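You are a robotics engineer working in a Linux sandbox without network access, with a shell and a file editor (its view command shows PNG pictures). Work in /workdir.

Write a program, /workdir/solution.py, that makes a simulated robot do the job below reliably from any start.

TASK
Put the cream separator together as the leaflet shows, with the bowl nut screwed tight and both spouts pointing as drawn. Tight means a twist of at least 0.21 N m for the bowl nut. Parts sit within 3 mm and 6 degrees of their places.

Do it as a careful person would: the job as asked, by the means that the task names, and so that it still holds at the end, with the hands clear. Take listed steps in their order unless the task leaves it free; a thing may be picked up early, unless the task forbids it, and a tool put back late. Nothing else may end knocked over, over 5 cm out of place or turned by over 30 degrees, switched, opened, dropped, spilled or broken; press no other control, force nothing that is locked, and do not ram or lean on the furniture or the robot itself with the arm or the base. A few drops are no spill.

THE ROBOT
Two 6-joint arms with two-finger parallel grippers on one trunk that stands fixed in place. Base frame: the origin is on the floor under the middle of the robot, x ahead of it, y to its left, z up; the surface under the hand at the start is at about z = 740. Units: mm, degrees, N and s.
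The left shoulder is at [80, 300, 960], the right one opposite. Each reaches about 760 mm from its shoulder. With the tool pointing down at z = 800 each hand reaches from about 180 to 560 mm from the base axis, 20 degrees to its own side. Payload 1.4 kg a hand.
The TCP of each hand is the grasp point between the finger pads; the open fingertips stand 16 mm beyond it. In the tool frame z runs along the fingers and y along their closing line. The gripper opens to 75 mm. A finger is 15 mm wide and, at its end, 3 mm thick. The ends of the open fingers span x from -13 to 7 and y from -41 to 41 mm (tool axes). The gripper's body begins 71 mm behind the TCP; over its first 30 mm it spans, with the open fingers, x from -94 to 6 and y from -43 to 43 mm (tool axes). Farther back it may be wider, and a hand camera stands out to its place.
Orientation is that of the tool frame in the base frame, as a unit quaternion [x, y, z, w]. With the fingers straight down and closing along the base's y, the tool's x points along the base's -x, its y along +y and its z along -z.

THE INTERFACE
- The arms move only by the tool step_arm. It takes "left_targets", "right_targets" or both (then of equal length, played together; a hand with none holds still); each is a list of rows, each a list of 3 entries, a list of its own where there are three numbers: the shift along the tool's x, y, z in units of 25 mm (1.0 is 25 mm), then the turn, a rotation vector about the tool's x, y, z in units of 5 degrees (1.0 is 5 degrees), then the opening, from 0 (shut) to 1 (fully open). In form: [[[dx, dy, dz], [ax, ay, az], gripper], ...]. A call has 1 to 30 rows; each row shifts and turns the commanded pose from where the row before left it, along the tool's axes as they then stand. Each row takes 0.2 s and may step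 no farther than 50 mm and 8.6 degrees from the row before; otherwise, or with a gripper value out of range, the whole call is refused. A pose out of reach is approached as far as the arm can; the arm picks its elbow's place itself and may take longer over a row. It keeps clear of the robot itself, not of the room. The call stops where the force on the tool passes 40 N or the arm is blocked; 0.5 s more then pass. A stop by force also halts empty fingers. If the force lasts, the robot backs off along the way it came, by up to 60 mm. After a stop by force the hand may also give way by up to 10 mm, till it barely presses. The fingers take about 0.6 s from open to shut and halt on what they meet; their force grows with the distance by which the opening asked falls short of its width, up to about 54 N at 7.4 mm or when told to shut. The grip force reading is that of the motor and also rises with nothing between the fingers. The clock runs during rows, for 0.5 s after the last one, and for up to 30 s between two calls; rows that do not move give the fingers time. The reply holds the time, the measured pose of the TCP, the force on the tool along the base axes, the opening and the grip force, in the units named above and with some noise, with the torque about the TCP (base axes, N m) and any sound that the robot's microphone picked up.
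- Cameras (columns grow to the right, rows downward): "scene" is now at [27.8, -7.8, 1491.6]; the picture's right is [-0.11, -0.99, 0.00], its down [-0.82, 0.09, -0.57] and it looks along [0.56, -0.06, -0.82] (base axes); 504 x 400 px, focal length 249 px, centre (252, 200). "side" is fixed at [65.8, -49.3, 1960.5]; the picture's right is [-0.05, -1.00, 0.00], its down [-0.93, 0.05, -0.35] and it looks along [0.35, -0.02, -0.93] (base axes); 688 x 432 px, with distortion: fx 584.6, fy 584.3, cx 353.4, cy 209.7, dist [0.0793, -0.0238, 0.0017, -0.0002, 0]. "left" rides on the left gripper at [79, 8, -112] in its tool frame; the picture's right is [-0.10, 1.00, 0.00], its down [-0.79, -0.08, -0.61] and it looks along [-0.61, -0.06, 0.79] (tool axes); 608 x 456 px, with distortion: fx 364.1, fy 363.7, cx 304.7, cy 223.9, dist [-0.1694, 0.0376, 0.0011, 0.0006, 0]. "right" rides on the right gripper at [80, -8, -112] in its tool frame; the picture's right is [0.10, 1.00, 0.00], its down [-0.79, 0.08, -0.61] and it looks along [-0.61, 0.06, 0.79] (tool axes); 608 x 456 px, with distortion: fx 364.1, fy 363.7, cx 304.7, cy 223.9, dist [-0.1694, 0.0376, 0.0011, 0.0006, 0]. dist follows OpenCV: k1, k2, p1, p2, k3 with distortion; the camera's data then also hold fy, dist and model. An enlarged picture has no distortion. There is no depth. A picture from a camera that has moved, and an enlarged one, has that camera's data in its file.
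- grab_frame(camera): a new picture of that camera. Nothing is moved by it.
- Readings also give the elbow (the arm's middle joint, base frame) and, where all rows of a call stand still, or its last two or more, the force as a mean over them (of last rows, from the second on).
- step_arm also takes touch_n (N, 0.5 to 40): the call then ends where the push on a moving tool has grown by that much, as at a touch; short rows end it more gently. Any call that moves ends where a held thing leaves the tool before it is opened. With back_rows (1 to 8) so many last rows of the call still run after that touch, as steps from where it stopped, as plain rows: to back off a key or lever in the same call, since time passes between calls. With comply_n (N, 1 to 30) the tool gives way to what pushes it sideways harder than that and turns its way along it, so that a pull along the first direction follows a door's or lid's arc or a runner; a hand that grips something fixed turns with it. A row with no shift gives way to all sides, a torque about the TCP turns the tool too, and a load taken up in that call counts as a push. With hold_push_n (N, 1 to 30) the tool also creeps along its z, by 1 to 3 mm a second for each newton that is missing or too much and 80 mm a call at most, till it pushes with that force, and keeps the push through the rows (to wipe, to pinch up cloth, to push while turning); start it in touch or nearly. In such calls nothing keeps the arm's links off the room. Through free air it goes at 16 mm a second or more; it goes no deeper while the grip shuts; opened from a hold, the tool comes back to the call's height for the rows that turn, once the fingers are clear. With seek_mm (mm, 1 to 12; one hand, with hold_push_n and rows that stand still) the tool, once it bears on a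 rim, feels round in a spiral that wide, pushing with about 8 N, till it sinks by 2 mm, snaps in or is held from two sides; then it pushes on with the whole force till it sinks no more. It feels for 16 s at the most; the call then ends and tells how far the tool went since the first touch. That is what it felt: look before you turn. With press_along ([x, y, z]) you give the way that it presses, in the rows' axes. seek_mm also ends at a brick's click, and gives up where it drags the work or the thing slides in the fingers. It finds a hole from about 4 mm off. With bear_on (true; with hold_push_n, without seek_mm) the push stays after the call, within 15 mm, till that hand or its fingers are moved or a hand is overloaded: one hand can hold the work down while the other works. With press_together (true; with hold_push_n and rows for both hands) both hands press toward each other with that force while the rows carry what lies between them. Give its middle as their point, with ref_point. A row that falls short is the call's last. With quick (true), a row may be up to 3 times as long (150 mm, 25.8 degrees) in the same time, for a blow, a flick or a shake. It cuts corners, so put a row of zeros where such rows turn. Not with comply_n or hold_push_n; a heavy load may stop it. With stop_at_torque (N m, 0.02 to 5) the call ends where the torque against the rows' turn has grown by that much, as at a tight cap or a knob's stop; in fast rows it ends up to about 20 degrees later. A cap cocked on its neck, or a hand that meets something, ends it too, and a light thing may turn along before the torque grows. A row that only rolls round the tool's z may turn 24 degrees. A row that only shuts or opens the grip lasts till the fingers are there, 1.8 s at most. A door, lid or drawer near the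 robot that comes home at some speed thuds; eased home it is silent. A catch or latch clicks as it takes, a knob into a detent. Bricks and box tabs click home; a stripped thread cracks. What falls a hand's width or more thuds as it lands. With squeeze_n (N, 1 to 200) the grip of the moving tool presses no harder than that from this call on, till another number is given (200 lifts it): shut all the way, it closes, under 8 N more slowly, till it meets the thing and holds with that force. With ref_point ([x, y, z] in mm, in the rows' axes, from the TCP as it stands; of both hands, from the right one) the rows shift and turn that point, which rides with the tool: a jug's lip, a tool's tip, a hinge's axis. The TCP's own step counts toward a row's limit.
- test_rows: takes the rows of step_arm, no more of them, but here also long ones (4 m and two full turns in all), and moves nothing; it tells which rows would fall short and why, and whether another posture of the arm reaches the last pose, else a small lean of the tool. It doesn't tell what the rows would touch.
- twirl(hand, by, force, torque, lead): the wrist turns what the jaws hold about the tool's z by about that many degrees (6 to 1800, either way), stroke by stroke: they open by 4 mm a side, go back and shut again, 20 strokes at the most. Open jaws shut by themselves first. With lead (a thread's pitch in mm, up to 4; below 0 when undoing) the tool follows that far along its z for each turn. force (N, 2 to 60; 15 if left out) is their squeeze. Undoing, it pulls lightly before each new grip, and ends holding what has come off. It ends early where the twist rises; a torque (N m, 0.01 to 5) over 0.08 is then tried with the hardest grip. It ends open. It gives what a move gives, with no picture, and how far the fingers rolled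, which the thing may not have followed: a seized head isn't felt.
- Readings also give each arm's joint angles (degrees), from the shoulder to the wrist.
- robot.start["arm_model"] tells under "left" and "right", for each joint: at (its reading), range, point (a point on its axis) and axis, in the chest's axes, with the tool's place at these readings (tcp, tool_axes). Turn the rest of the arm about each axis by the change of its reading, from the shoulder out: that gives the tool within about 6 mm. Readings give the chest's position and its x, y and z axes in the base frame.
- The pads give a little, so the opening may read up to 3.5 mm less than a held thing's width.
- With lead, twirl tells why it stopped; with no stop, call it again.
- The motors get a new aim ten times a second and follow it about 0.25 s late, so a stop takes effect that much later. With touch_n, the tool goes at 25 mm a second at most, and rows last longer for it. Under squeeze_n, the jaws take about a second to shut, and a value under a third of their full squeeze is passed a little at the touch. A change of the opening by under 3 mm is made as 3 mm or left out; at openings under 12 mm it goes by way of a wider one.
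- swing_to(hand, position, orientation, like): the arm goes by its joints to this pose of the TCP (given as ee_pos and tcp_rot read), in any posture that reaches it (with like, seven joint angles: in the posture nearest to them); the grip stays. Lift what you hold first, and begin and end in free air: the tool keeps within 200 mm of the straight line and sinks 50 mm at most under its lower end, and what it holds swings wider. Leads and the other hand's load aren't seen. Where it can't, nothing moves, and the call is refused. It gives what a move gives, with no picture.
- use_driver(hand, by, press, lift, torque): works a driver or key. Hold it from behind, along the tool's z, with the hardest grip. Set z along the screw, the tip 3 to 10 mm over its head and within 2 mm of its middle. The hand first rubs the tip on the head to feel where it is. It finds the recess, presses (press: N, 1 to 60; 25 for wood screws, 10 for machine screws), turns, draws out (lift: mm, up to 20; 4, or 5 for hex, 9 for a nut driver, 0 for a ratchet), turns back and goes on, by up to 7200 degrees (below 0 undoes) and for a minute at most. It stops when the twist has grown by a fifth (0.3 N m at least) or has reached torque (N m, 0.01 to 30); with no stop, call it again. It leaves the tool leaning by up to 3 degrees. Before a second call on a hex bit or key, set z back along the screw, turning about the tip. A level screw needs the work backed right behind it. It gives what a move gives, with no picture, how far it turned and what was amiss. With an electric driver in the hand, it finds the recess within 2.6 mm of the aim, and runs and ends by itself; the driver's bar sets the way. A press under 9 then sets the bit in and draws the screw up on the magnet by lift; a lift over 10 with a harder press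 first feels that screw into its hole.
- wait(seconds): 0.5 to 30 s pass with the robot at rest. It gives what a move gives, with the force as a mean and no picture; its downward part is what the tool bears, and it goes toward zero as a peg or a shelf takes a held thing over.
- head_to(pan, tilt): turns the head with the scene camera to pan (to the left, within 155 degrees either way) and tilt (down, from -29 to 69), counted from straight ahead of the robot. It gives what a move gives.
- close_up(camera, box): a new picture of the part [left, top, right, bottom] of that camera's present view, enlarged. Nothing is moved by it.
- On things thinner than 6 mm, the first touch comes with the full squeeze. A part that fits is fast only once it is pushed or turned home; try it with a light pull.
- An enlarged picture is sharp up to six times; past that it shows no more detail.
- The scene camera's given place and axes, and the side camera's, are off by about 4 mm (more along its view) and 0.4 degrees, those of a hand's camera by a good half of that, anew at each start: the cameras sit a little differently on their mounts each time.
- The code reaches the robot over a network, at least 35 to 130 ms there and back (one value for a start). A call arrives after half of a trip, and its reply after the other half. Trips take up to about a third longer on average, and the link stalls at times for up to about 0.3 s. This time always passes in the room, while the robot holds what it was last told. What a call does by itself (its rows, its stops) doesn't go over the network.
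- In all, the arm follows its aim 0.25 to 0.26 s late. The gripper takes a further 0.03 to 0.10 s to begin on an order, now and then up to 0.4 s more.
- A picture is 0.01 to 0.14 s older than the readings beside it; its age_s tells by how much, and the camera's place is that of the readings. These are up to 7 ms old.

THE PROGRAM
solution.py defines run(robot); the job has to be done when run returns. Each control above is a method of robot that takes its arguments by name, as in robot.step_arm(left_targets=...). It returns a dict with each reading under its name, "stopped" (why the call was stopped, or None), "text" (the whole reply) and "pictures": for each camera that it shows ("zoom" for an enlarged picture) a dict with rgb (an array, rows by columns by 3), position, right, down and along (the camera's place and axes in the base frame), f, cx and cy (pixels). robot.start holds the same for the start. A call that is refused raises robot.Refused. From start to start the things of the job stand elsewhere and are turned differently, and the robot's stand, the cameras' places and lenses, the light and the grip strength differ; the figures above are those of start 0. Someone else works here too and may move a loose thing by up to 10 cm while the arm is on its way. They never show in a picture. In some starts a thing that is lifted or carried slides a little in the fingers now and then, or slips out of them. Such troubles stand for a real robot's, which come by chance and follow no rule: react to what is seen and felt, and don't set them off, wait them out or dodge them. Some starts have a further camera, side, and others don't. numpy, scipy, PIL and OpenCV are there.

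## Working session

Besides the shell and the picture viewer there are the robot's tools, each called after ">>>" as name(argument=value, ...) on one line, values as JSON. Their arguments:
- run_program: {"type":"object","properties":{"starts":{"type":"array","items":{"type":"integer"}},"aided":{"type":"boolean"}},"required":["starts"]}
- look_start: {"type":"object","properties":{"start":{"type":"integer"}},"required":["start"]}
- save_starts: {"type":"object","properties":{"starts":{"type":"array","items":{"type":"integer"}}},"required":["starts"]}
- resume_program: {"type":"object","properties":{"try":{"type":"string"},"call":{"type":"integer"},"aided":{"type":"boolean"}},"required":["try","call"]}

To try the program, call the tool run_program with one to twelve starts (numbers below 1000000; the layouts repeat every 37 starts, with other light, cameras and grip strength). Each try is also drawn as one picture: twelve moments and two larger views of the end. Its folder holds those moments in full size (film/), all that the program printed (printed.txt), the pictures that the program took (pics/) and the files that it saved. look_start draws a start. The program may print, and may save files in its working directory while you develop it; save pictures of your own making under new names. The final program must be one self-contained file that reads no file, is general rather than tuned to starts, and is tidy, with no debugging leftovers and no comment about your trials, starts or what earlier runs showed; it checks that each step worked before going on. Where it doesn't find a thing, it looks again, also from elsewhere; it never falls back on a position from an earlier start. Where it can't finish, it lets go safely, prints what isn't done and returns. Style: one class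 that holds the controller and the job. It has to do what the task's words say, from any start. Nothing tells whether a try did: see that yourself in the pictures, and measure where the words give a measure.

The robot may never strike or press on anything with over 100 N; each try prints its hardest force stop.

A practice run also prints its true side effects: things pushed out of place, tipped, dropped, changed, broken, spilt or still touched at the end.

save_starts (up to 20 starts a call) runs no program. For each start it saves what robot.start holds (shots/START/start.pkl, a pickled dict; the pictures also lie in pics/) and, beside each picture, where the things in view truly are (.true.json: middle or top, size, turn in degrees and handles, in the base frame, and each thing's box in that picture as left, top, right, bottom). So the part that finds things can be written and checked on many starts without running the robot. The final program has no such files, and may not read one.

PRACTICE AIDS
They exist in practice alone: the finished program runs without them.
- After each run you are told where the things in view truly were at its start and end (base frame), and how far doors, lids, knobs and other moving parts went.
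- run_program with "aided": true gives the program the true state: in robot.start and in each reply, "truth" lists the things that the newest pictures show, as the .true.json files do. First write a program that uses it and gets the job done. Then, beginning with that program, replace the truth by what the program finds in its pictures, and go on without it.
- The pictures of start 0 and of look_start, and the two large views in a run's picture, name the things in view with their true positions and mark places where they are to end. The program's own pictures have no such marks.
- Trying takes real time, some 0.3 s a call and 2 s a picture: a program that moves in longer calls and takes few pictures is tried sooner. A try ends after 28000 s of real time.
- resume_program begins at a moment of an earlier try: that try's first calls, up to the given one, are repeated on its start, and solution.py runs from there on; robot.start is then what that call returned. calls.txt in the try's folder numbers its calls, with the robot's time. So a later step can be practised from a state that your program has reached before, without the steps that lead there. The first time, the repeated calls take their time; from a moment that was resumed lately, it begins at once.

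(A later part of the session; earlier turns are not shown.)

```bash
cd /workdir; wc -l src/*.py dev/*.py; cat src/a_geo.py src/b_shapes.py
```

```text
   228 src/a_geo.py
   180 src/b_shapes.py
   125 src/c_pics.py
    56 src/d_parts.py
   251 src/e_see.py
   122 src/f_find.py
   155 src/g_move.py
   108 src/h_plan.py
   418 src/j_job.py
    99 dev/ba.py
     1 dev/cal0.py
    19 dev/col.py
    74 dev/core0.py
    23 dev/corner.py
    15 dev/cups.py
    98 dev/dbg.py
    21 dev/dry.py
    24 dev/e1.py
    44 dev/e2.py
    14 dev/e3.py
    27 dev/e4.py
    19 dev/e5.py
    22 dev/e6.py
    19 dev/e7.py
    34 dev/e8.py
     8 dev/ed.py
    21 dev/feas.py
    42 dev/fitk.py
    80 dev/kin.py
    15 dev/lay.py
    95 dev/mot.py
    68 dev/off.py
    29 dev/prof.py
    12 dev/r1.py
    12 dev/r2.py
    18 dev/r3.py
    68 dev/sfm.py
    15 dev/slides.py
  1741 dev/sol.py
     5 dev/sv.py
    87 dev/t.py
    10 dev/util.py
  4522 total
"""Put the cream separator together.

Both arms are calibrated from pictures of the parts. Each part is then measured,
gripped, measured again in the hand, lowered to its seat and checked there.
Units are mm, degrees, N and s; poses are 4 x 4 matrices in the base frame.
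"""
from contextlib import suppress
from itertools import product
from types import SimpleNamespace as Record

import cv2
import numpy as np
from numpy.linalg import inv, norm
from scipy.spatial import ConvexHull
from scipy.spatial.transform import Rotation

# ------------------------------------------------------------------ geometry

UP = np.array([0.0, 0.0, 1.0])


def rot(vector):
    return cv2.Rodrigues(np.radians(np.asarray(vector, float)))[0]


def rotvec(matrix):
    return Rotation.from_matrix(matrix[:3, :3]).as_rotvec(degrees=True)


def pose(position=(0, 0, 0), turn=(0, 0, 0)):
    matrix = np.eye(4)
    matrix[:3, :3] = turn if np.ndim(turn) == 2 else rot(turn)
    matrix[:3, 3] = position
    return matrix


def nudge(change):
    """The pose of a six-vector: a turn, then a shift."""
    return pose(change[3:], change[:3])


def apply(matrix, points):
    return np.asarray(points) @ matrix[:3, :3].T + matrix[:3, 3]


def raised(matrix, height):
    return pose(height * UP) @ matrix


def swung(matrix, centre, angle):
    """A pose turned about the vertical through a centre."""
    return pose(centre, angle * UP) @ pose(-np.asarray(centre)) @ matrix


def blend(start, end, share):
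    turn = rot(share * rotvec(end @ inv(start))) @ start[:3, :3]
    return pose(start[:3, 3] + share * (end - start)[:3, 3], turn)


def straight(start, end, step):
    """Poses at most a step apart from one pose to another."""
    count = int(max(norm((end - start)[:3, 3]) / step, norm(rotvec(end @ inv(start))) / 5)) + 1
    return [blend(start, end, share) for share in np.linspace(0, 1, count + 1)]


def unit(vectors):
    return vectors / np.maximum(norm(vectors, axis=-1, keepdims=True), 1e-9)


def bearing(vector):
    return np.degrees(np.arctan2(vector[1], vector[0]))


def lean(matrix):
    return np.degrees(np.arccos(np.clip(matrix[2, 2], -1, 1)))


def unturned(matrix):
    """The pose with the same origin and z axis, but no turn about that axis."""
    return pose(matrix[:3, 3], unit(np.array([1e-8 - matrix[1, 2], matrix[0, 2], 0])) * lean(matrix))


def yaw(matrix):
    return bearing(unturned(matrix)[:3, :3].T @ matrix[:3, 0])


def wrap(angle):
    return (angle + 180) % 360 - 180


def local_twists(matrix):
    """World twists (columns) of small turns and shifts along a pose's own axes."""
    axes = matrix[:3, :3].T
    spin = np.radians(axes)
    return np.block([[spin, np.cross(matrix[:3, 3], spin)], [np.zeros((3, 3)), axes]]).T


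# ------------------------------------------------------------------ the arms

HANDS = ("left", "right")
OTHER = {"left": "right", "right": "left"}
SHOULDER = {"left": np.array([60.0, 300, 960]), "right": np.array([60.0, -300, 960])}
JOINT_SIGN = {"left": np.array([-1, 1, 1, 1, 1, 1]), "right": np.array([1, 1, 1, 1, -1, -1])}
JOINT_ZERO = np.array([0, 0, 90, 90, 90, 0])
JOINT_LOW = np.array([-140, -80, -84, -170, -80, -112])
JOINT_HIGH = np.array([140, 112, 80, -5, 80, 112])
STICTION = np.array([0.08, 0.55, 0.25, 0.15, 0.2, 0.15])
FLEX = np.array([0, 0.042, 0.035, 0.2, 0.45, 0.3])
STIFFNESS = np.radians([80, 80, 80, 10, 10, 10])
BACKLASH = np.array([-0.13, -0.03, 0, -0.015, -0.03, -0.03])
LINKS = [(0, 0, 0), (20, 0, 0), (0, 0, 264), (245, 0, 60), (0, 0, -74), (0, 0, 0)]
AXES = np.eye(3)[[2, 1, 1, 1, 0, 2]]
MASSES = np.array([0, 1.4, 1.0, 0.45, 0.4, 0.8])
MASS_CENTRES = np.array([(0, 0, 0), (0, 0, 130), (120, 0, 55), (0, 0, -50), (0, 0, -10), (-10, 0, -80)])
FLANGE_TO_TOOL = pose((-44, 0, -166.3), (0, 180, 0))
MOUNT = {"left": pose((79.15, 7.35, -111.49), (-28.43, -31.35, 91.72)),
         "right": pose((79.5, -7.71, -112.14), (-30.57, -27.7, 81.08))}
# A parked hand is out of the head's view of the table, and its camera faces the base.
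PARK = {"left": np.array([36.0, 5, -13, -10, -56, -81]), "right": np.array([-36.0, 5, -13, -10, 56, 81])}
SPAN = 75.0


def chain(hand, angles):
    """The frames of the six joints and of the tool."""
    frames = [pose(SHOULDER[hand])]
    for link, axis, angle in zip(LINKS, AXES, angles):
        frames.append(frames[-1] @ pose(link, axis * angle))
    return np.array(frames[1:] + [frames[-1] @ FLANGE_TO_TOOL])


def forward(hand, angles):
    return chain(hand, angles)[-1]


def inverse(hand, tool):
    """The elbow-up joint angles for a tool pose, or None beyond reach."""
    flange = tool @ inv(FLANGE_TO_TOOL)
    wrist = flange[:3, 3] - SHOULDER[hand]
    swing = bearing(wrist)
    turn = rot(-swing * UP) @ flange[:3, :3]
    pitch = np.arctan2(turn[0, 2], turn[2, 2])
    out, rise = norm(wrist[:2]) - 20 + 74 * np.sin(pitch), wrist[2] + 74 * np.cos(pitch)
    upper, fore, reach = 264, np.hypot(245, 60), np.hypot(out, rise)
    if not 30 < reach < upper + fore - 0.2:
        return None
    lift = np.arctan2(out, rise) - np.arccos((upper**2 + reach**2 - fore**2) / (2 * upper * reach))
    elbow = np.arcsin((upper**2 + fore**2 - reach**2) / (2 * upper * fore)) + np.arctan2(60, 245)
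    side, roll = -np.arcsin(np.clip(turn[1, 2], -1, 1)), np.arctan2(turn[1, 0], turn[1, 1])
    return np.r_[swing, np.degrees([lift, elbow, pitch - lift - elbow, side, roll])]


def joint_twists(frames):
    """World twists (columns) of one degree at each joint."""
    spin = np.radians(np.einsum("jab,jb->ja", frames[:6, :3, :3], AXES))
    return np.c_[spin, np.cross(frames[:6, :3, 3], spin)].T


def jacobian(frames, point):
    """Turn (degrees) and shift of a point on the tool for one degree at each joint."""
    twists = joint_twists(frames)
    return np.r_[np.degrees(twists[:3]), twists[3:] + np.cross(twists[:3].T, point).T]


def gravity(frames):
    """The torque of the arm's weight about each joint (N m)."""
    centres = np.einsum("jab,jb->ja", frames[:6, :3, :3], MASS_CENTRES) + frames[:6, :3, 3]
    twists = np.degrees(joint_twists(frames))
    rise = twists[5, :, None] + np.outer(twists[0], centres[:, 1]) - np.outer(twists[1], centres[:, 0])
    return -9.81e-3 * np.triu(rise) @ MASSES


def read_joints(reply, hand):
    """Joint angles, refined by the finer reading of the tool's pose."""
    angles = (np.delete(reply[hand + "_joint angles"], 2) - JOINT_ZERO) * JOINT_SIGN[hand]
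    tool = pose(reply[hand + "_ee_pos"], Rotation.from_quat(reply[hand + "_tcp_rot"]).as_matrix())
    frames = chain(hand, angles)
    error = np.r_[rotvec(tool @ inv(frames[-1])), (tool - frames[-1])[:3, 3]]
    slope = jacobian(frames, tool[:3, 3])
    weighted = slope.T / np.repeat([0.06, 0.08], 3) ** 2
    return angles + np.linalg.solve(weighted @ slope + np.eye(6) / 0.035**2, weighted @ error)


def room(angles):
    """How far the joints are from the ends of their working range."""
    return min((angles - JOINT_LOW).min(), (JOINT_HIGH - angles).min())


def spare_reach(angles):
    """How much farther the wrist could go from the shoulder."""
    return 516 * (1 - np.cos(np.radians(angles[2] + 76.2) / 2))


def lifted(hand, angles, height, stiffness):
    """A like posture with the tool at least so high, drawn in or, the less the stiffer, tipped up as needed."""
    tool, outward = forward(hand, angles), rot(angles[0] * UP)
    for pull, tip in sorted(product(range(0, 250, 30), range(0, 50, 8)), key=lambda pair: pair[0] + stiffness * pair[1]):
        position = tool[:3, 3] + max(0, height - tool[2, 3]) * UP - pull * outward[:, 0]
        higher = inverse(hand, pose(position, rot(-tip * outward[:, 1]) @ tool[:3, :3]))
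        if higher is not None and room(higher) > min(room(angles), 0) - 0.1:
            return higher
    return angles


def paced(hand, corners):
    """Postures one row apart along a polygon in joint space, starting and ending gently."""
    dense = np.vstack([np.linspace(a, b, 5, endpoint=False) for a, b in zip(corners, corners[1:])] + corners[-1:])
    tools = [forward(hand, angles) for angles in dense]
    time = np.cumsum([0] + [max(norm((b - a)[:3, 3]) / 34, norm(rotvec(inv(a) @ b)) / 7.5) for a, b in zip(tools, tools[1:])])
    count = int(time[-1]) + 3
    way = np.cumsum([0] + [min(3, i + 1, count - i) for i in range(count)] + [0])
    return np.array([np.interp(way / way[-1] * time[-1], time, joint) for joint in dense.T]).T


def hand_balls(hand, opening):
    """Balls (x, y, z, radius) that fill the fingers, the gripper's body and its camera."""
    balls = [(81, MOUNT[hand][1, 3], -115, 18), (50, 0, -122, 13), (22, 0, -122, 13), (-44, 0, -125, 45), (-44, 0, -166, 45)]
    balls += product((-76, -44, -12), (-27, 0, 27), [-86], [22])
    for z in (14.5, 11, 7, 2, -4, -11, -19, -28, -39, -52, -64):
        half = np.interp(z, (-53, -13, 15), (12, 3.8, 1.5))
        back = np.interp(z, (-53, -18, 15), (-94, -38, -4.5))
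        for x in np.linspace(back + half, 6.5 - half, int((6.5 - back) / (2.2 * half))):
            balls += [(x, side * (opening / 2 + half), z, half) for side in (1, -1)]
    return np.array(balls)


def slanted(position, heading, tilt):
    """The tool pointing down, with its tip swung out by a tilt toward a heading."""
    return pose(position, rot(heading * UP) @ rot((0, 180 - tilt, 0)))


# ------------------------------------------------------------------ shapes

TABLE = 740.0
PERCH = {"disc": 23, "neck": 23, "ring": 9, "plug": 16}
PEGS = np.array([(x, y, 0) for x in (-41, 41) for y in (123, 41, -41, -123)])
PARTS = ("bottom", "ring", "cone") + ("disc",) * 7 + ("neck", "hood", "nut", "milk", "cream", "chamber", "float", "tank", "plug")
SEARCH_ORDER = ("tank", "milk", "cream", "chamber", "float", "plug", "disc", "neck", "bottom", "hood", "cone", "ring", "nut")
FINGERS = {"finger+": 0.5, "finger-": -0.5}
POINTED = {"base": 16, "rest": 90, "milk": 180, "cream": 180}


def box(x, y, z):
    return np.array(list(product(x, y, z)), float)


def polyline(*points):
    return list(zip(points, points[1:]))


def rectangle(x, y, z):
    return polyline((x[0], y[0], z), (x[1], y[0], z), (x[1], y[1], z), (x[0], y[1], z), (x[0], y[0], z))


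def shape(colour, profile=(), smooth=(), lines=(), blocks=(), patches=()):
    """A turned profile (radius, height), with straight edges and convex blocks added.

    The profile runs anticlockwise; its corners listed in smooth show no edge.
    Patches are points on the blocks that show the colour too.
    """
    profile = np.array(profile, float).reshape(-1, 2)
    corners = np.vstack([np.c_[side * profile[:, 0], 0 * profile[:, 0], profile[:, 1]] for side in (1, -1)] + list(blocks))
    middle = (corners.min(0) + corners.max(0)) / 2
    return Record(colour=colour, profile=profile, smooth=smooth, lines=np.array(lines, float).reshape(-1, 2, 3),
                  blocks=blocks, hulls=[np.unique(ConvexHull(block).equations.round(5), axis=0) for block in blocks],
                  patches=np.reshape(patches, (-1, 3)), middle=middle, bound=norm(corners - middle, axis=1).max(),
                  radius=profile[:, 0].max(initial=0), height=corners[:, 2].max())


def cup(colour, height, inside, **extras):
    """One of the parts that stack on the base's rim."""
    wall = [(47.8, 0), (49.6, 0), (52, 3.1), (52, 6.5), (56, 6.5), (56, height), (54.2, height), (52.4, height - 2.1)]
    return shape(colour, wall + inside + [(47.8, 0)], smooth=(0, 6), **extras)


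def spout(colour, height, inside, root, tip):
    """A cup with a channel along x, given by the height of its underside at its root and tip."""
    def along(y, z):
        return np.r_[box([55], y, root + np.array(z)), box([122.3], y, tip + np.array(z))]

    lines = [along([side * y], [z]) for side in (1, -1) for y, z in ((9, 0), (9, 16), (6.8, 16))]
    lines += [box([122.3], [9 * side], (tip, tip + 16)) for side in (1, -1)]
    blocks = [along((-8.9, 8.9), (0.1, 2)), along((6.9, 8.9), (0.1, 15.9)), along((-6.9, -8.9), (0.1, 15.9))]
    patches = [np.linspace(*along([side * y], [z]), 8)[1:] for side in (1, -1) for y, z in ((9.2, 8), (6.6, 9), (2, 2.3))]
    return cup(colour, height, inside, lines=lines, blocks=blocks, patches=patches)


def finger(side):
    """A finger, with its pad in the plane y = 0."""
    mirror = np.array([1, side, 1])
    tip, waist = box((-4.5, 6.5), (0, 3.3), [15.8]), box((-33, 6.5), (1, 8.2), [-13])
    knee, root = box((-62, 6.5), (2, 18.2), [-37]), box((-94, 6.5), (3, 25), (-53, -70))
    lines = [((6.5, 3.8, 12), (6.5, 7.6, -10)), ((6.5, 10.3, -18), (6.5, 21.95, -46)),
             ((-6.5, 0, 13), (-14, 0, 5)), ((-24, 0.55, -5), (-44, 2.05, -24))]
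    return shape("black", lines=np.array(lines) * mirror,
                 blocks=[np.r_[a, b] * mirror for a, b in polyline(tip, waist, knee, root)])


SHAPES = {
    "base": shape("red", [(0, 0), (70, 7.6), (57, 100), (56.9, 111.5), (54, 111.6), (52.5, 109.5), (52.5, 99.5), (12, 99.6),
                          (12.2, 105.6), (6.4, 105.6), (6.5, 112.8), (3.3, 118.4), (0, 120)], smooth=(2,),
                  lines=rectangle((-79.7, 79.7), (-79.7, 79.7), 5.6), blocks=[box((-79, 79), (-79, 79), (0, 5))]),
    "bottom": shape("steel", [(0, 0), (34.9, 0.1), (35.1, 10.3), (33.5, 10.2), (31.9, 8.7), (31.8, 4.5), (10.9, 4.4), (10.9, 16.4),
                              (7, 16.5), (7, 77), (5.4, 79.5), (0, 79.5)], smooth=(3,)),
    "ring": shape("black", [(27.2, 0), (30.3, 0), (30.9, 0.6), (31, 3.2), (30.3, 4), (27.2, 4), (26.5, 3.3), (26.5, 0.6), (27.2, 0)],
                  smooth=(0, 1, 4, 5, 8)),
    "cone": shape("white", [(22, 0), (24.25, 0.3), (15.1, 8), (10.6, 8), (10.6, 32.5), (8.3, 38.5), (7.3, 38.4), (7.4, 6), (22, 0)],
                  smooth=(0, 2, 5, 7, 8)),
    "disc": shape("steel", [(24, 0), (26, 0.6), (15.4, 9.8), (10.9, 9.8), (10.9, 8), (15, 8), (24, 0)], smooth=(0, 4, 5, 6)),
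    "neck": shape("brass", [(24, 0), (26, 0.6), (15.4, 9.8), (13.5, 9.8), (13.6, 20.6), (10.9, 20.6), (10.8, 8), (15, 8), (24, 0)],
                  smooth=(0, 7, 8)),
    "hood": shape("steel", [(29, 0), (31.3, 0.2), (31.4, 34.3), (17.5, 46.7), (17.6, 58), (7.3, 58.4), (7.3, 55), (15, 55), (15, 45),
                            (29, 33), (29, 0)], smooth=(0, 6, 7, 8, 9, 10)),
    "nut": shape("brass", [(7.2, 0), (15.7, 0.3), (15.9, 10.5), (14.9, 11.6), (7.2, 11.6), (7.2, 0)], smooth=(0, 5)),
    "milk": spout("blue", 58.5, [(52.6, 41), (24.5, 54.6), (25, 51.7), (48, 40.3)], 38, 31.2),
    "cream": spout("yellow", 33.5, [(52.6, 14.5), (21.7, 19.5), (21.8, 17), (48, 13)], 12, 3.1),
    "chamber": cup("white", 42.6, [(52.6, 9.3), (34, 9.3), (34, 18.5), (31, 18.5), (31, 9.3), (4.3, 9.3), (4.5, 6.5), (48, 6.5)]),
    "float": shape("orange", [(0, 0), (26.4, 0), (29, 2.6), (29, 9.6), (26, 12.6), (7, 12.6), (7, 24.6), (5.5, 26.1), (0, 26.1)]),
    "tank": shape("steel", [(47.8, 0), (49.6, 0), (52, 3.1), (52, 6.5), (57, 6.5), (73, 14), (84, 30), (88, 50), (88.2, 84.1),
                            (85.3, 84.1), (85, 50), (81, 31), (71, 16), (55, 9), (10, 9), (10, 28), (7, 28), (5.7, 25),
                            (5.7, 6), (48, 6), (47.8, 0)], smooth=(0, 4, 5, 6, 7, 10, 11, 12, 13)),
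    "plug": shape("green", [(0, 0), (3.5, 0), (5.5, 4), (5.5, 17), (10, 17), (10, 18.8), (4.4, 22.9), (4.5, 67.4), (9, 71.5),
                            (9, 89.5), (0, 90)]),
    "rack": shape(None, [(12, 12), (12, 34), (6.5, 34), (6.5, 12)],
                  blocks=[box((-80, 80), (-162, 162), (0, 12))] + [peg + box((-6, 6), (-6, 6), (12, 37)) for peg in PEGS]),
    "rest": shape(None, lines=rectangle((-37, 37), (9, 16), 9) + rectangle((-37, 37), (-16, -9), 9),
                  blocks=[box((-37, 37), (-16, 16), (0, 8.8))]),
    "finger+": finger(1),
    "finger-": finger(-1),
    "stand": shape(None, blocks=[box((-100, 169), (-429, 429), (700, 854))]),
    "shoulder": shape(None, [(0, -200), (88, -200), (88, 75), (0, 75)]),
    "palm": shape(None, blocks=[box((-94, 6.5), (-43, 43), (-64, -200))]),
}


def outline(form, eye, step):
    """Points, tangents and surface normals along a shape's edges and its silhouette from an eye."""
    rows = [np.zeros((0, 9))]
    sides = np.diff(form.profile, axis=0)
    normals = unit(sides[:, ::-1] * (1, -1))
    facing = np.arctan2(eye[1], eye[0])

    def turned(angle, *sections):
        return [np.c_[r * np.cos(angle), r * np.sin(angle), z + 0 * angle] for r, z in sections]

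    for i, corner in enumerate(form.profile):
        if corner[0] > 1 and i not in form.smooth:
            angle = facing + np.linspace(0, 2 * np.pi, int(np.clip(2 * np.pi * corner[0] / step, 10, 120)), endpoint=False)
            point, normal = turned(angle, corner, unit(normals[max(i - 1, 0):i + 1].sum(0)))
            rows.append(np.c_[point, -np.sin(angle), np.cos(angle), 0 * angle, normal])
    for corner, side, normal in zip(form.profile, sides, normals):
        if normal[0] > 0.01 and norm(side) > 2.5:
            cosine = (corner[0] - normal[1] * (eye[2] - corner[1]) / normal[0]) / max(norm(eye[:2]), 1e-6)
            if abs(cosine) < 1:
                count = int(max(1, 1.5 * norm(side) / step))
                section = corner + np.outer(np.tile(np.arange(count) + 0.5, 2) / count, side)
                angle = facing + np.arccos(cosine) * np.repeat((1, -1), count)
                rows.append(np.hstack(turned(angle, section.T, unit(side), normal)))
    for start, end in form.lines:
        count = int(max(1, norm(end - start) / step))
        point = start + np.outer((np.arange(count) + 0.5) / count, end - start)
        rows.append(np.c_[point, np.tile(unit(end - start), (count, 1)), 15 * unit(eye - point)])
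    return np.split(np.vstack(rows), 3, axis=1)


def surface(form, count):
    """Points spread evenly over the turned surface, just outside it."""
    sides = np.diff(form.profile, axis=0)
    area = np.r_[0, np.cumsum(norm(sides, axis=1) * (form.profile[1:, 0] + form.profile[:-1, 0]))]
    along = np.interp((np.arange(count) + 0.5) / count * area[-1], area, np.arange(len(area)))
    index = along.astype(int)
    r, z = (form.profile[index] + sides[index] * (along % 1)[:, None] + 0.2 * unit(sides[index, ::-1] * (1, -1))).T
    angle = 2.39996 * np.arange(count)
    return np.r_[np.c_[r * np.cos(angle), r * np.sin(angle), z], form.patches]


def hides(form, eye, points):
    """Which points a shape hides from an eye, all in the shape's frame."""
    hidden = np.zeros(len(points), bool)
    rays = unit(eye - points)
    near = np.flatnonzero(norm(np.cross(form.middle - points, rays), axis=1) < form.bound + 1)
    if len(near) and len(form.profile):
        (px, py, pz), (dx, dy, dz) = points[near].T[..., None], rays[near].T[..., None]
        (r0, z0), (dr, rise) = form.profile[:-1].T, np.diff(form.profile, axis=0).T
        rise = np.where(abs(rise) < 0.01, 0.01, rise)
        radius, growth = r0 + dr / rise * (pz - z0), dr / rise * dz
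        a, b, c = dx**2 + dy**2 - growth**2, px * dx + py * dy - radius * growth, px**2 + py**2 - radius**2
        square = b * b - a * c
        for sign in (1, -1):
            way = (sign * np.sqrt(abs(square)) - b) / (a + 1e-12)
            hidden[near] |= ((square > 0) & (way > 0.05) & (abs((pz + way * dz - z0) / rise - 0.5) <= 0.5)
                             & (way < norm(eye - points[near], axis=1)[:, None])).any(1)
    for hull in form.hulls if len(near) else ():
        here, there = points[near] @ hull[:, :3].T + hull[:, 3], hull[:, :3] @ eye + hull[:, 3]
        way = here / (here - there + 1e-12)
        hidden[near] |= np.where(here > there, way, 0).max(1, initial=0) < np.where(here < there, way, 1).min(1, initial=1)
    return hidden


def distance(form, points):
    """The distance of points from a shape's surface; at its blocks a lower bound."""
    gaps = [(points @ hull[:, :3].T + hull[:, 3]).max(1) for hull in form.hulls]
    if len(form.profile):
        (r0, z0), (dr, dz) = form.profile[:-1].T, np.diff(form.profile, axis=0).T
        r, z = np.hypot(points[:, :1], points[:, 1:2]) - r0, points[:, 2:] - z0
        share = np.clip((r * dr + z * dz) / (dr**2 + dz**2), 0, 1)
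        inside = (((z >= 0) != (z >= dz)) & ((z * dr - r * dz) * dz > 0)).sum(1) % 2
        gaps.append(np.hypot(r - share * dr, z - share * dz).min(1) * (1 - 2 * inside))
    return np.min(gaps, axis=0)
```

```bash
cd /workdir; cat src/c_pics.py src/d_parts.py
```

```text
# ------------------------------------------------------------------ pictures

# Brightness, redness and yellowness against the table's wood: the middle and the spread.
COLOURS = {
    "red": ((-0.85, 0.68, 0.17), (0.9, 0.37, 0.35)),
    "orange": ((-0.2, 0.36, 0.4), (0.7, 0.24, 0.45)),
    "yellow": ((-0.3, 0.0, 0.42), (0.8, 0.14, 0.33)),
    "brass": ((-0.45, 0.12, 0.7), (1.0, 0.27, 0.55)),
    "green": ((-0.55, -0.48, -0.17), (0.8, 0.33, 0.33)),
    "blue": ((-0.7, -0.42, -0.78), (1.1, 0.33, 0.45)),
    "white": ((0.15, -0.11, -0.29), (0.75, 0.13, 0.22)),
    "steel": ((0.0, -0.13, -0.32), (1.0, 0.16, 0.29)),
    "black": ((-1.5, 0.0, -0.05), (0.95, 0.3, 0.5)),
}
EDGE_BIAS = 0.2


def unknown(spread):
    """Quantities to be estimated, with their prior spread about zero."""
    return Record(value=np.zeros(len(spread)), spread=np.maximum(spread, 1e-3))


def locate(thing, place, spread=(0,) * 6, pivot=None):
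    """Take a thing to have a pose, within a spread of turns about a pivot and of shifts."""
    thing.pivot = pose(place[:3, 3] if pivot is None else pivot)
    thing.change, thing.offset = unknown(spread), inv(thing.pivot) @ place
    return thing


def body(kind, place, spread=(0,) * 6, hand=None):
    """A thing of a kind; in a hand, its pose counts from the tool."""
    return locate(Record(kind=kind, form=SHAPES[kind], hand=hand), place, spread)


def placed(thing):
    return thing.pivot @ nudge(thing.change.value) @ thing.offset


def spot(thing):
    return placed(thing)[:3, 3]


def without(things, *others):
    return [thing for thing in things if not any(thing is other for other in others)]


def grid(*ranges):
    return np.stack(np.meshgrid(*ranges, indexing="ij"), -1).reshape(-1, len(ranges)).astype(float)


def steps(reach, step):
    return np.arange(-int(reach / step), int(reach / step) + 1) * step


def project(lens, points):
    depth = np.maximum(points[..., 2], 1)
    x, y = points[..., 0] / depth, points[..., 1] / depth
    if lens.get("dist") is not None:
        k1, k2, p1, p2, k3 = map(float, lens["dist"])
        square = np.minimum(x * x + y * y, 2)
        gain = 1 + square * (k1 + square * (k2 + square * k3)) + 2 * p1 * y + 2 * p2 * x
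        x, y = x * gain + p2 * square, y * gain + p1 * square
    return np.stack([x * lens["f"] + lens["cx"] - 0.5, y * lens.get("fy", lens["f"]) + lens["cy"] - 0.5], -1)


def in_picture(lens, points, border=4):
    pixels = project(lens, points)
    size = np.array(lens["rgb"].shape[1::-1])
    return (points[..., 2] > 30) & (pixels > border).all(-1) & (pixels < size - 1 - border).all(-1)


def across(lens, to_camera, points, tangents):
    """The pixels of edge points and the edges' normals in the picture."""
    pixels = project(lens, apply(to_camera, points))
    along = unit(project(lens, apply(to_camera, points + 0.01 * tangents)) - pixels)
    return pixels, along[:, ::-1] * (1, -1)


def sample(image, pixels):
    pixels = pixels.astype(np.float32, copy=False)
    return np.concatenate([cv2.remap(image, pixels[i:i + 30000], None, cv2.INTER_LINEAR) for i in range(0, len(pixels), 30000)])


def tones(rgb, floor=60):
    """Logarithmic brightness, redness and yellowness; the floor damps the grain of dark pixels."""
    logs = cv2.GaussianBlur(rgb + np.float32(floor), (0, 0), 0.7)
    return cv2.transform(np.log(logs, out=logs), np.array([[1 / 3, 1 / 3, 1 / 3], [1, -1, 0], [0.5, 0.5, -1]]))


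def edge_field(rgb, blur):
    """Edge strength and direction, as a vector at twice the edge's angle."""
    field, power = np.zeros((*rgb.shape[:2], 2), np.float32), 0.12**2
    for channel in cv2.split(tones(rgb)):
        gx, gy = (cv2.Sobel(channel, -1, *order, scale=0.25) for order in ((1, 0), (0, 1)))
        field[..., 0] += gx * gx - gy * gy
        field[..., 1] += 2 * gx * gy
        power += gx * gx + gy * gy
    field *= float(np.hypot(1, 0.7 * blur)) / power[..., None]
    return cv2.GaussianBlur(field, (0, 0), blur)


def colour_field(rgb, colour, wood, near):
    """How well each pixel fits a colour. Near by, exposure and shading vary more."""
    middle, spread = np.array(COLOURS[colour])
    spread *= (2, 1.25, 1.25) if near else 1
    excess = cv2.transform(tones(rgb, 12), np.c_[np.diag(1 / spread), -(middle + wood) / spread])
    return 1 / (1 + np.einsum("ijk,ijk->ij", excess, excess) ** 3)


def find_edges(image, pixels, normals, reach):
    """The offsets and strengths of the four strongest edges along each normal."""
    line = np.arange(-reach - 2, reach + 3)
    spots = pixels[:, None] + line[:, None] * normals[:, None]
    limit = np.array(image.shape[1::-1]) - 1
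    strip = np.array([sample(image, np.clip(spots + k * normals[:, None, ::-1] * (1, -1), 0, limit)) for k in range(-2, 3)])
    mean = strip.mean(0)
    slope = norm(mean[:, 2:] - mean[:, :-2], axis=2)
    crossing = norm(strip[3] - strip[1], axis=2)[:, 2:-2]
    before, here, after = slope[:, :-2], slope[:, 1:-1], slope[:, 2:]
    peak = (here > before) & (here >= after) & (here > 0.035) & (crossing < 0.6 * here + 0.02)
    offset = line[2:-2] + peak * 0.5 * (before - after) / np.minimum(before - 2 * here + after, -1e-9)
    best = np.argsort(-here * peak, axis=1)[:, :4]
    return np.take_along_axis(offset, best, 1), np.take_along_axis(here * peak, best, 1)


# ------------------------------------------------------------------ handling


def handling(height, point, width, opening, force, seat, caught, stops,
             wall=0.0, drop=0.0, tilts=(15, 70), twist=0, play=0.0, heading=None):
    """How a part is taken and fitted.

    It is gripped at a height over its foot, with a point of the tool, across its axis or on
    a wall at that radius. Its foot pauses at the stops, stays on the stack once it is caught,
    and is let go a drop above its seat; these heights count from the table. Fitting may take
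    a twist and leaves some play. A heading counts from the base's.
    """
    return Record(**locals())


HANDLING = {
    "bottom": handling(34, (1, 0, 8), 14, 42, 200, 105.7, 115, [126], twist=65),
    "ring": handling(2, (2, 0, 12), 4, 15, 10, 110.5, 124, [192, 130], wall=29.6, drop=9, tilts=(10, 45)),
    "cone": handling(20, (0, 0, 8), 21, 45, 25, 122.8, 140, [188]),
    "disc": handling(1, (2, 0, 10), 52, 66, 10, 123.8, 157, [188, 160], drop=3, tilts=(5, 45)),
    "neck": handling(17.5, (2, 0, 10), 27, 45, 15, 144.8, 157, [188, 160], tilts=(5, 55)),
    "hood": handling(53.5, (2, 0, 9), 35, 55, 30, 114.8, 128, [190, 138]),
    "nut": handling(7.5, (3, 0, 11), 32, 48, 14, 185, 186.2, [194, 192], tilts=(5, 45), twist=70),
    "milk": handling(53.5, (0, 0, 10), 4, 17, 200, 105, 110, [192, 119], wall=54.3, play=0.7, heading=90),
    "cream": handling(27, (0, 0, 8), 4, 18, 200, 157, 162, [192, 171], wall=54.3, play=0.9, heading=-90),
    "chamber": handling(33, (-1, 0, 7), 4, 20, 200, 184, 189, [198], wall=54.3, play=1.1),
    "float": handling(20.5, (2, 0, 10), 14, 34, 20, 193.8, 200, [232, 210], tilts=(5, 55), play=1.5),
    "tank": handling(71, (-3, 0, 3), 4, 22, 200, 220, 225, [260, 234], wall=86.7, play=1.3),
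    "plug": handling(81, (1, 0, 8), 18, 38, 25, 229, 244.5, [260, 255], drop=11, play=1.3),
}
PITCH = 2.0
NUT_TRAVEL = 11.3
TIGHT = 0.38
# Shifting a part in a figure of eight, unlike in a circle, leaves the one below it unturned.
WIGGLE = [rot(angle * UP)[:, 0] for angle in (60, 0, -60, 120, 180, 240)]


def grasp(kind, place, heading, tilt, side=0):
    """The tool's pose for gripping a part; heading and tilt count as if the part stood upright."""
    way = HANDLING[kind]
    return unturned(place) @ slanted(way.height * UP, heading, tilt) @ pose((0, side * way.wall, 0) - np.array(way.point))


def approach(kind, tool, steep=False):
    """The tool's poses for a look at a part, just above it, and in its grasp."""
    above = raised(tool, min(SHAPES[kind].height - HANDLING[kind].height + 17, 36))
    return raised(above, 25) if steep else above @ pose((0, 0, -45)), above, tool


def delivery(kind, tool, foot, fitting):
    """The tool's poses for bringing a part to a foot, working it there and drawing back."""
    way = HANDLING[kind]
    twisted = [swung(tool, foot, -way.twist)] if fitting and way.twist else []
    return [raised(tool, TABLE + way.stops[0] + 10 - foot[2] if fitting else 40), *twisted, *approach(kind, tool)]
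```

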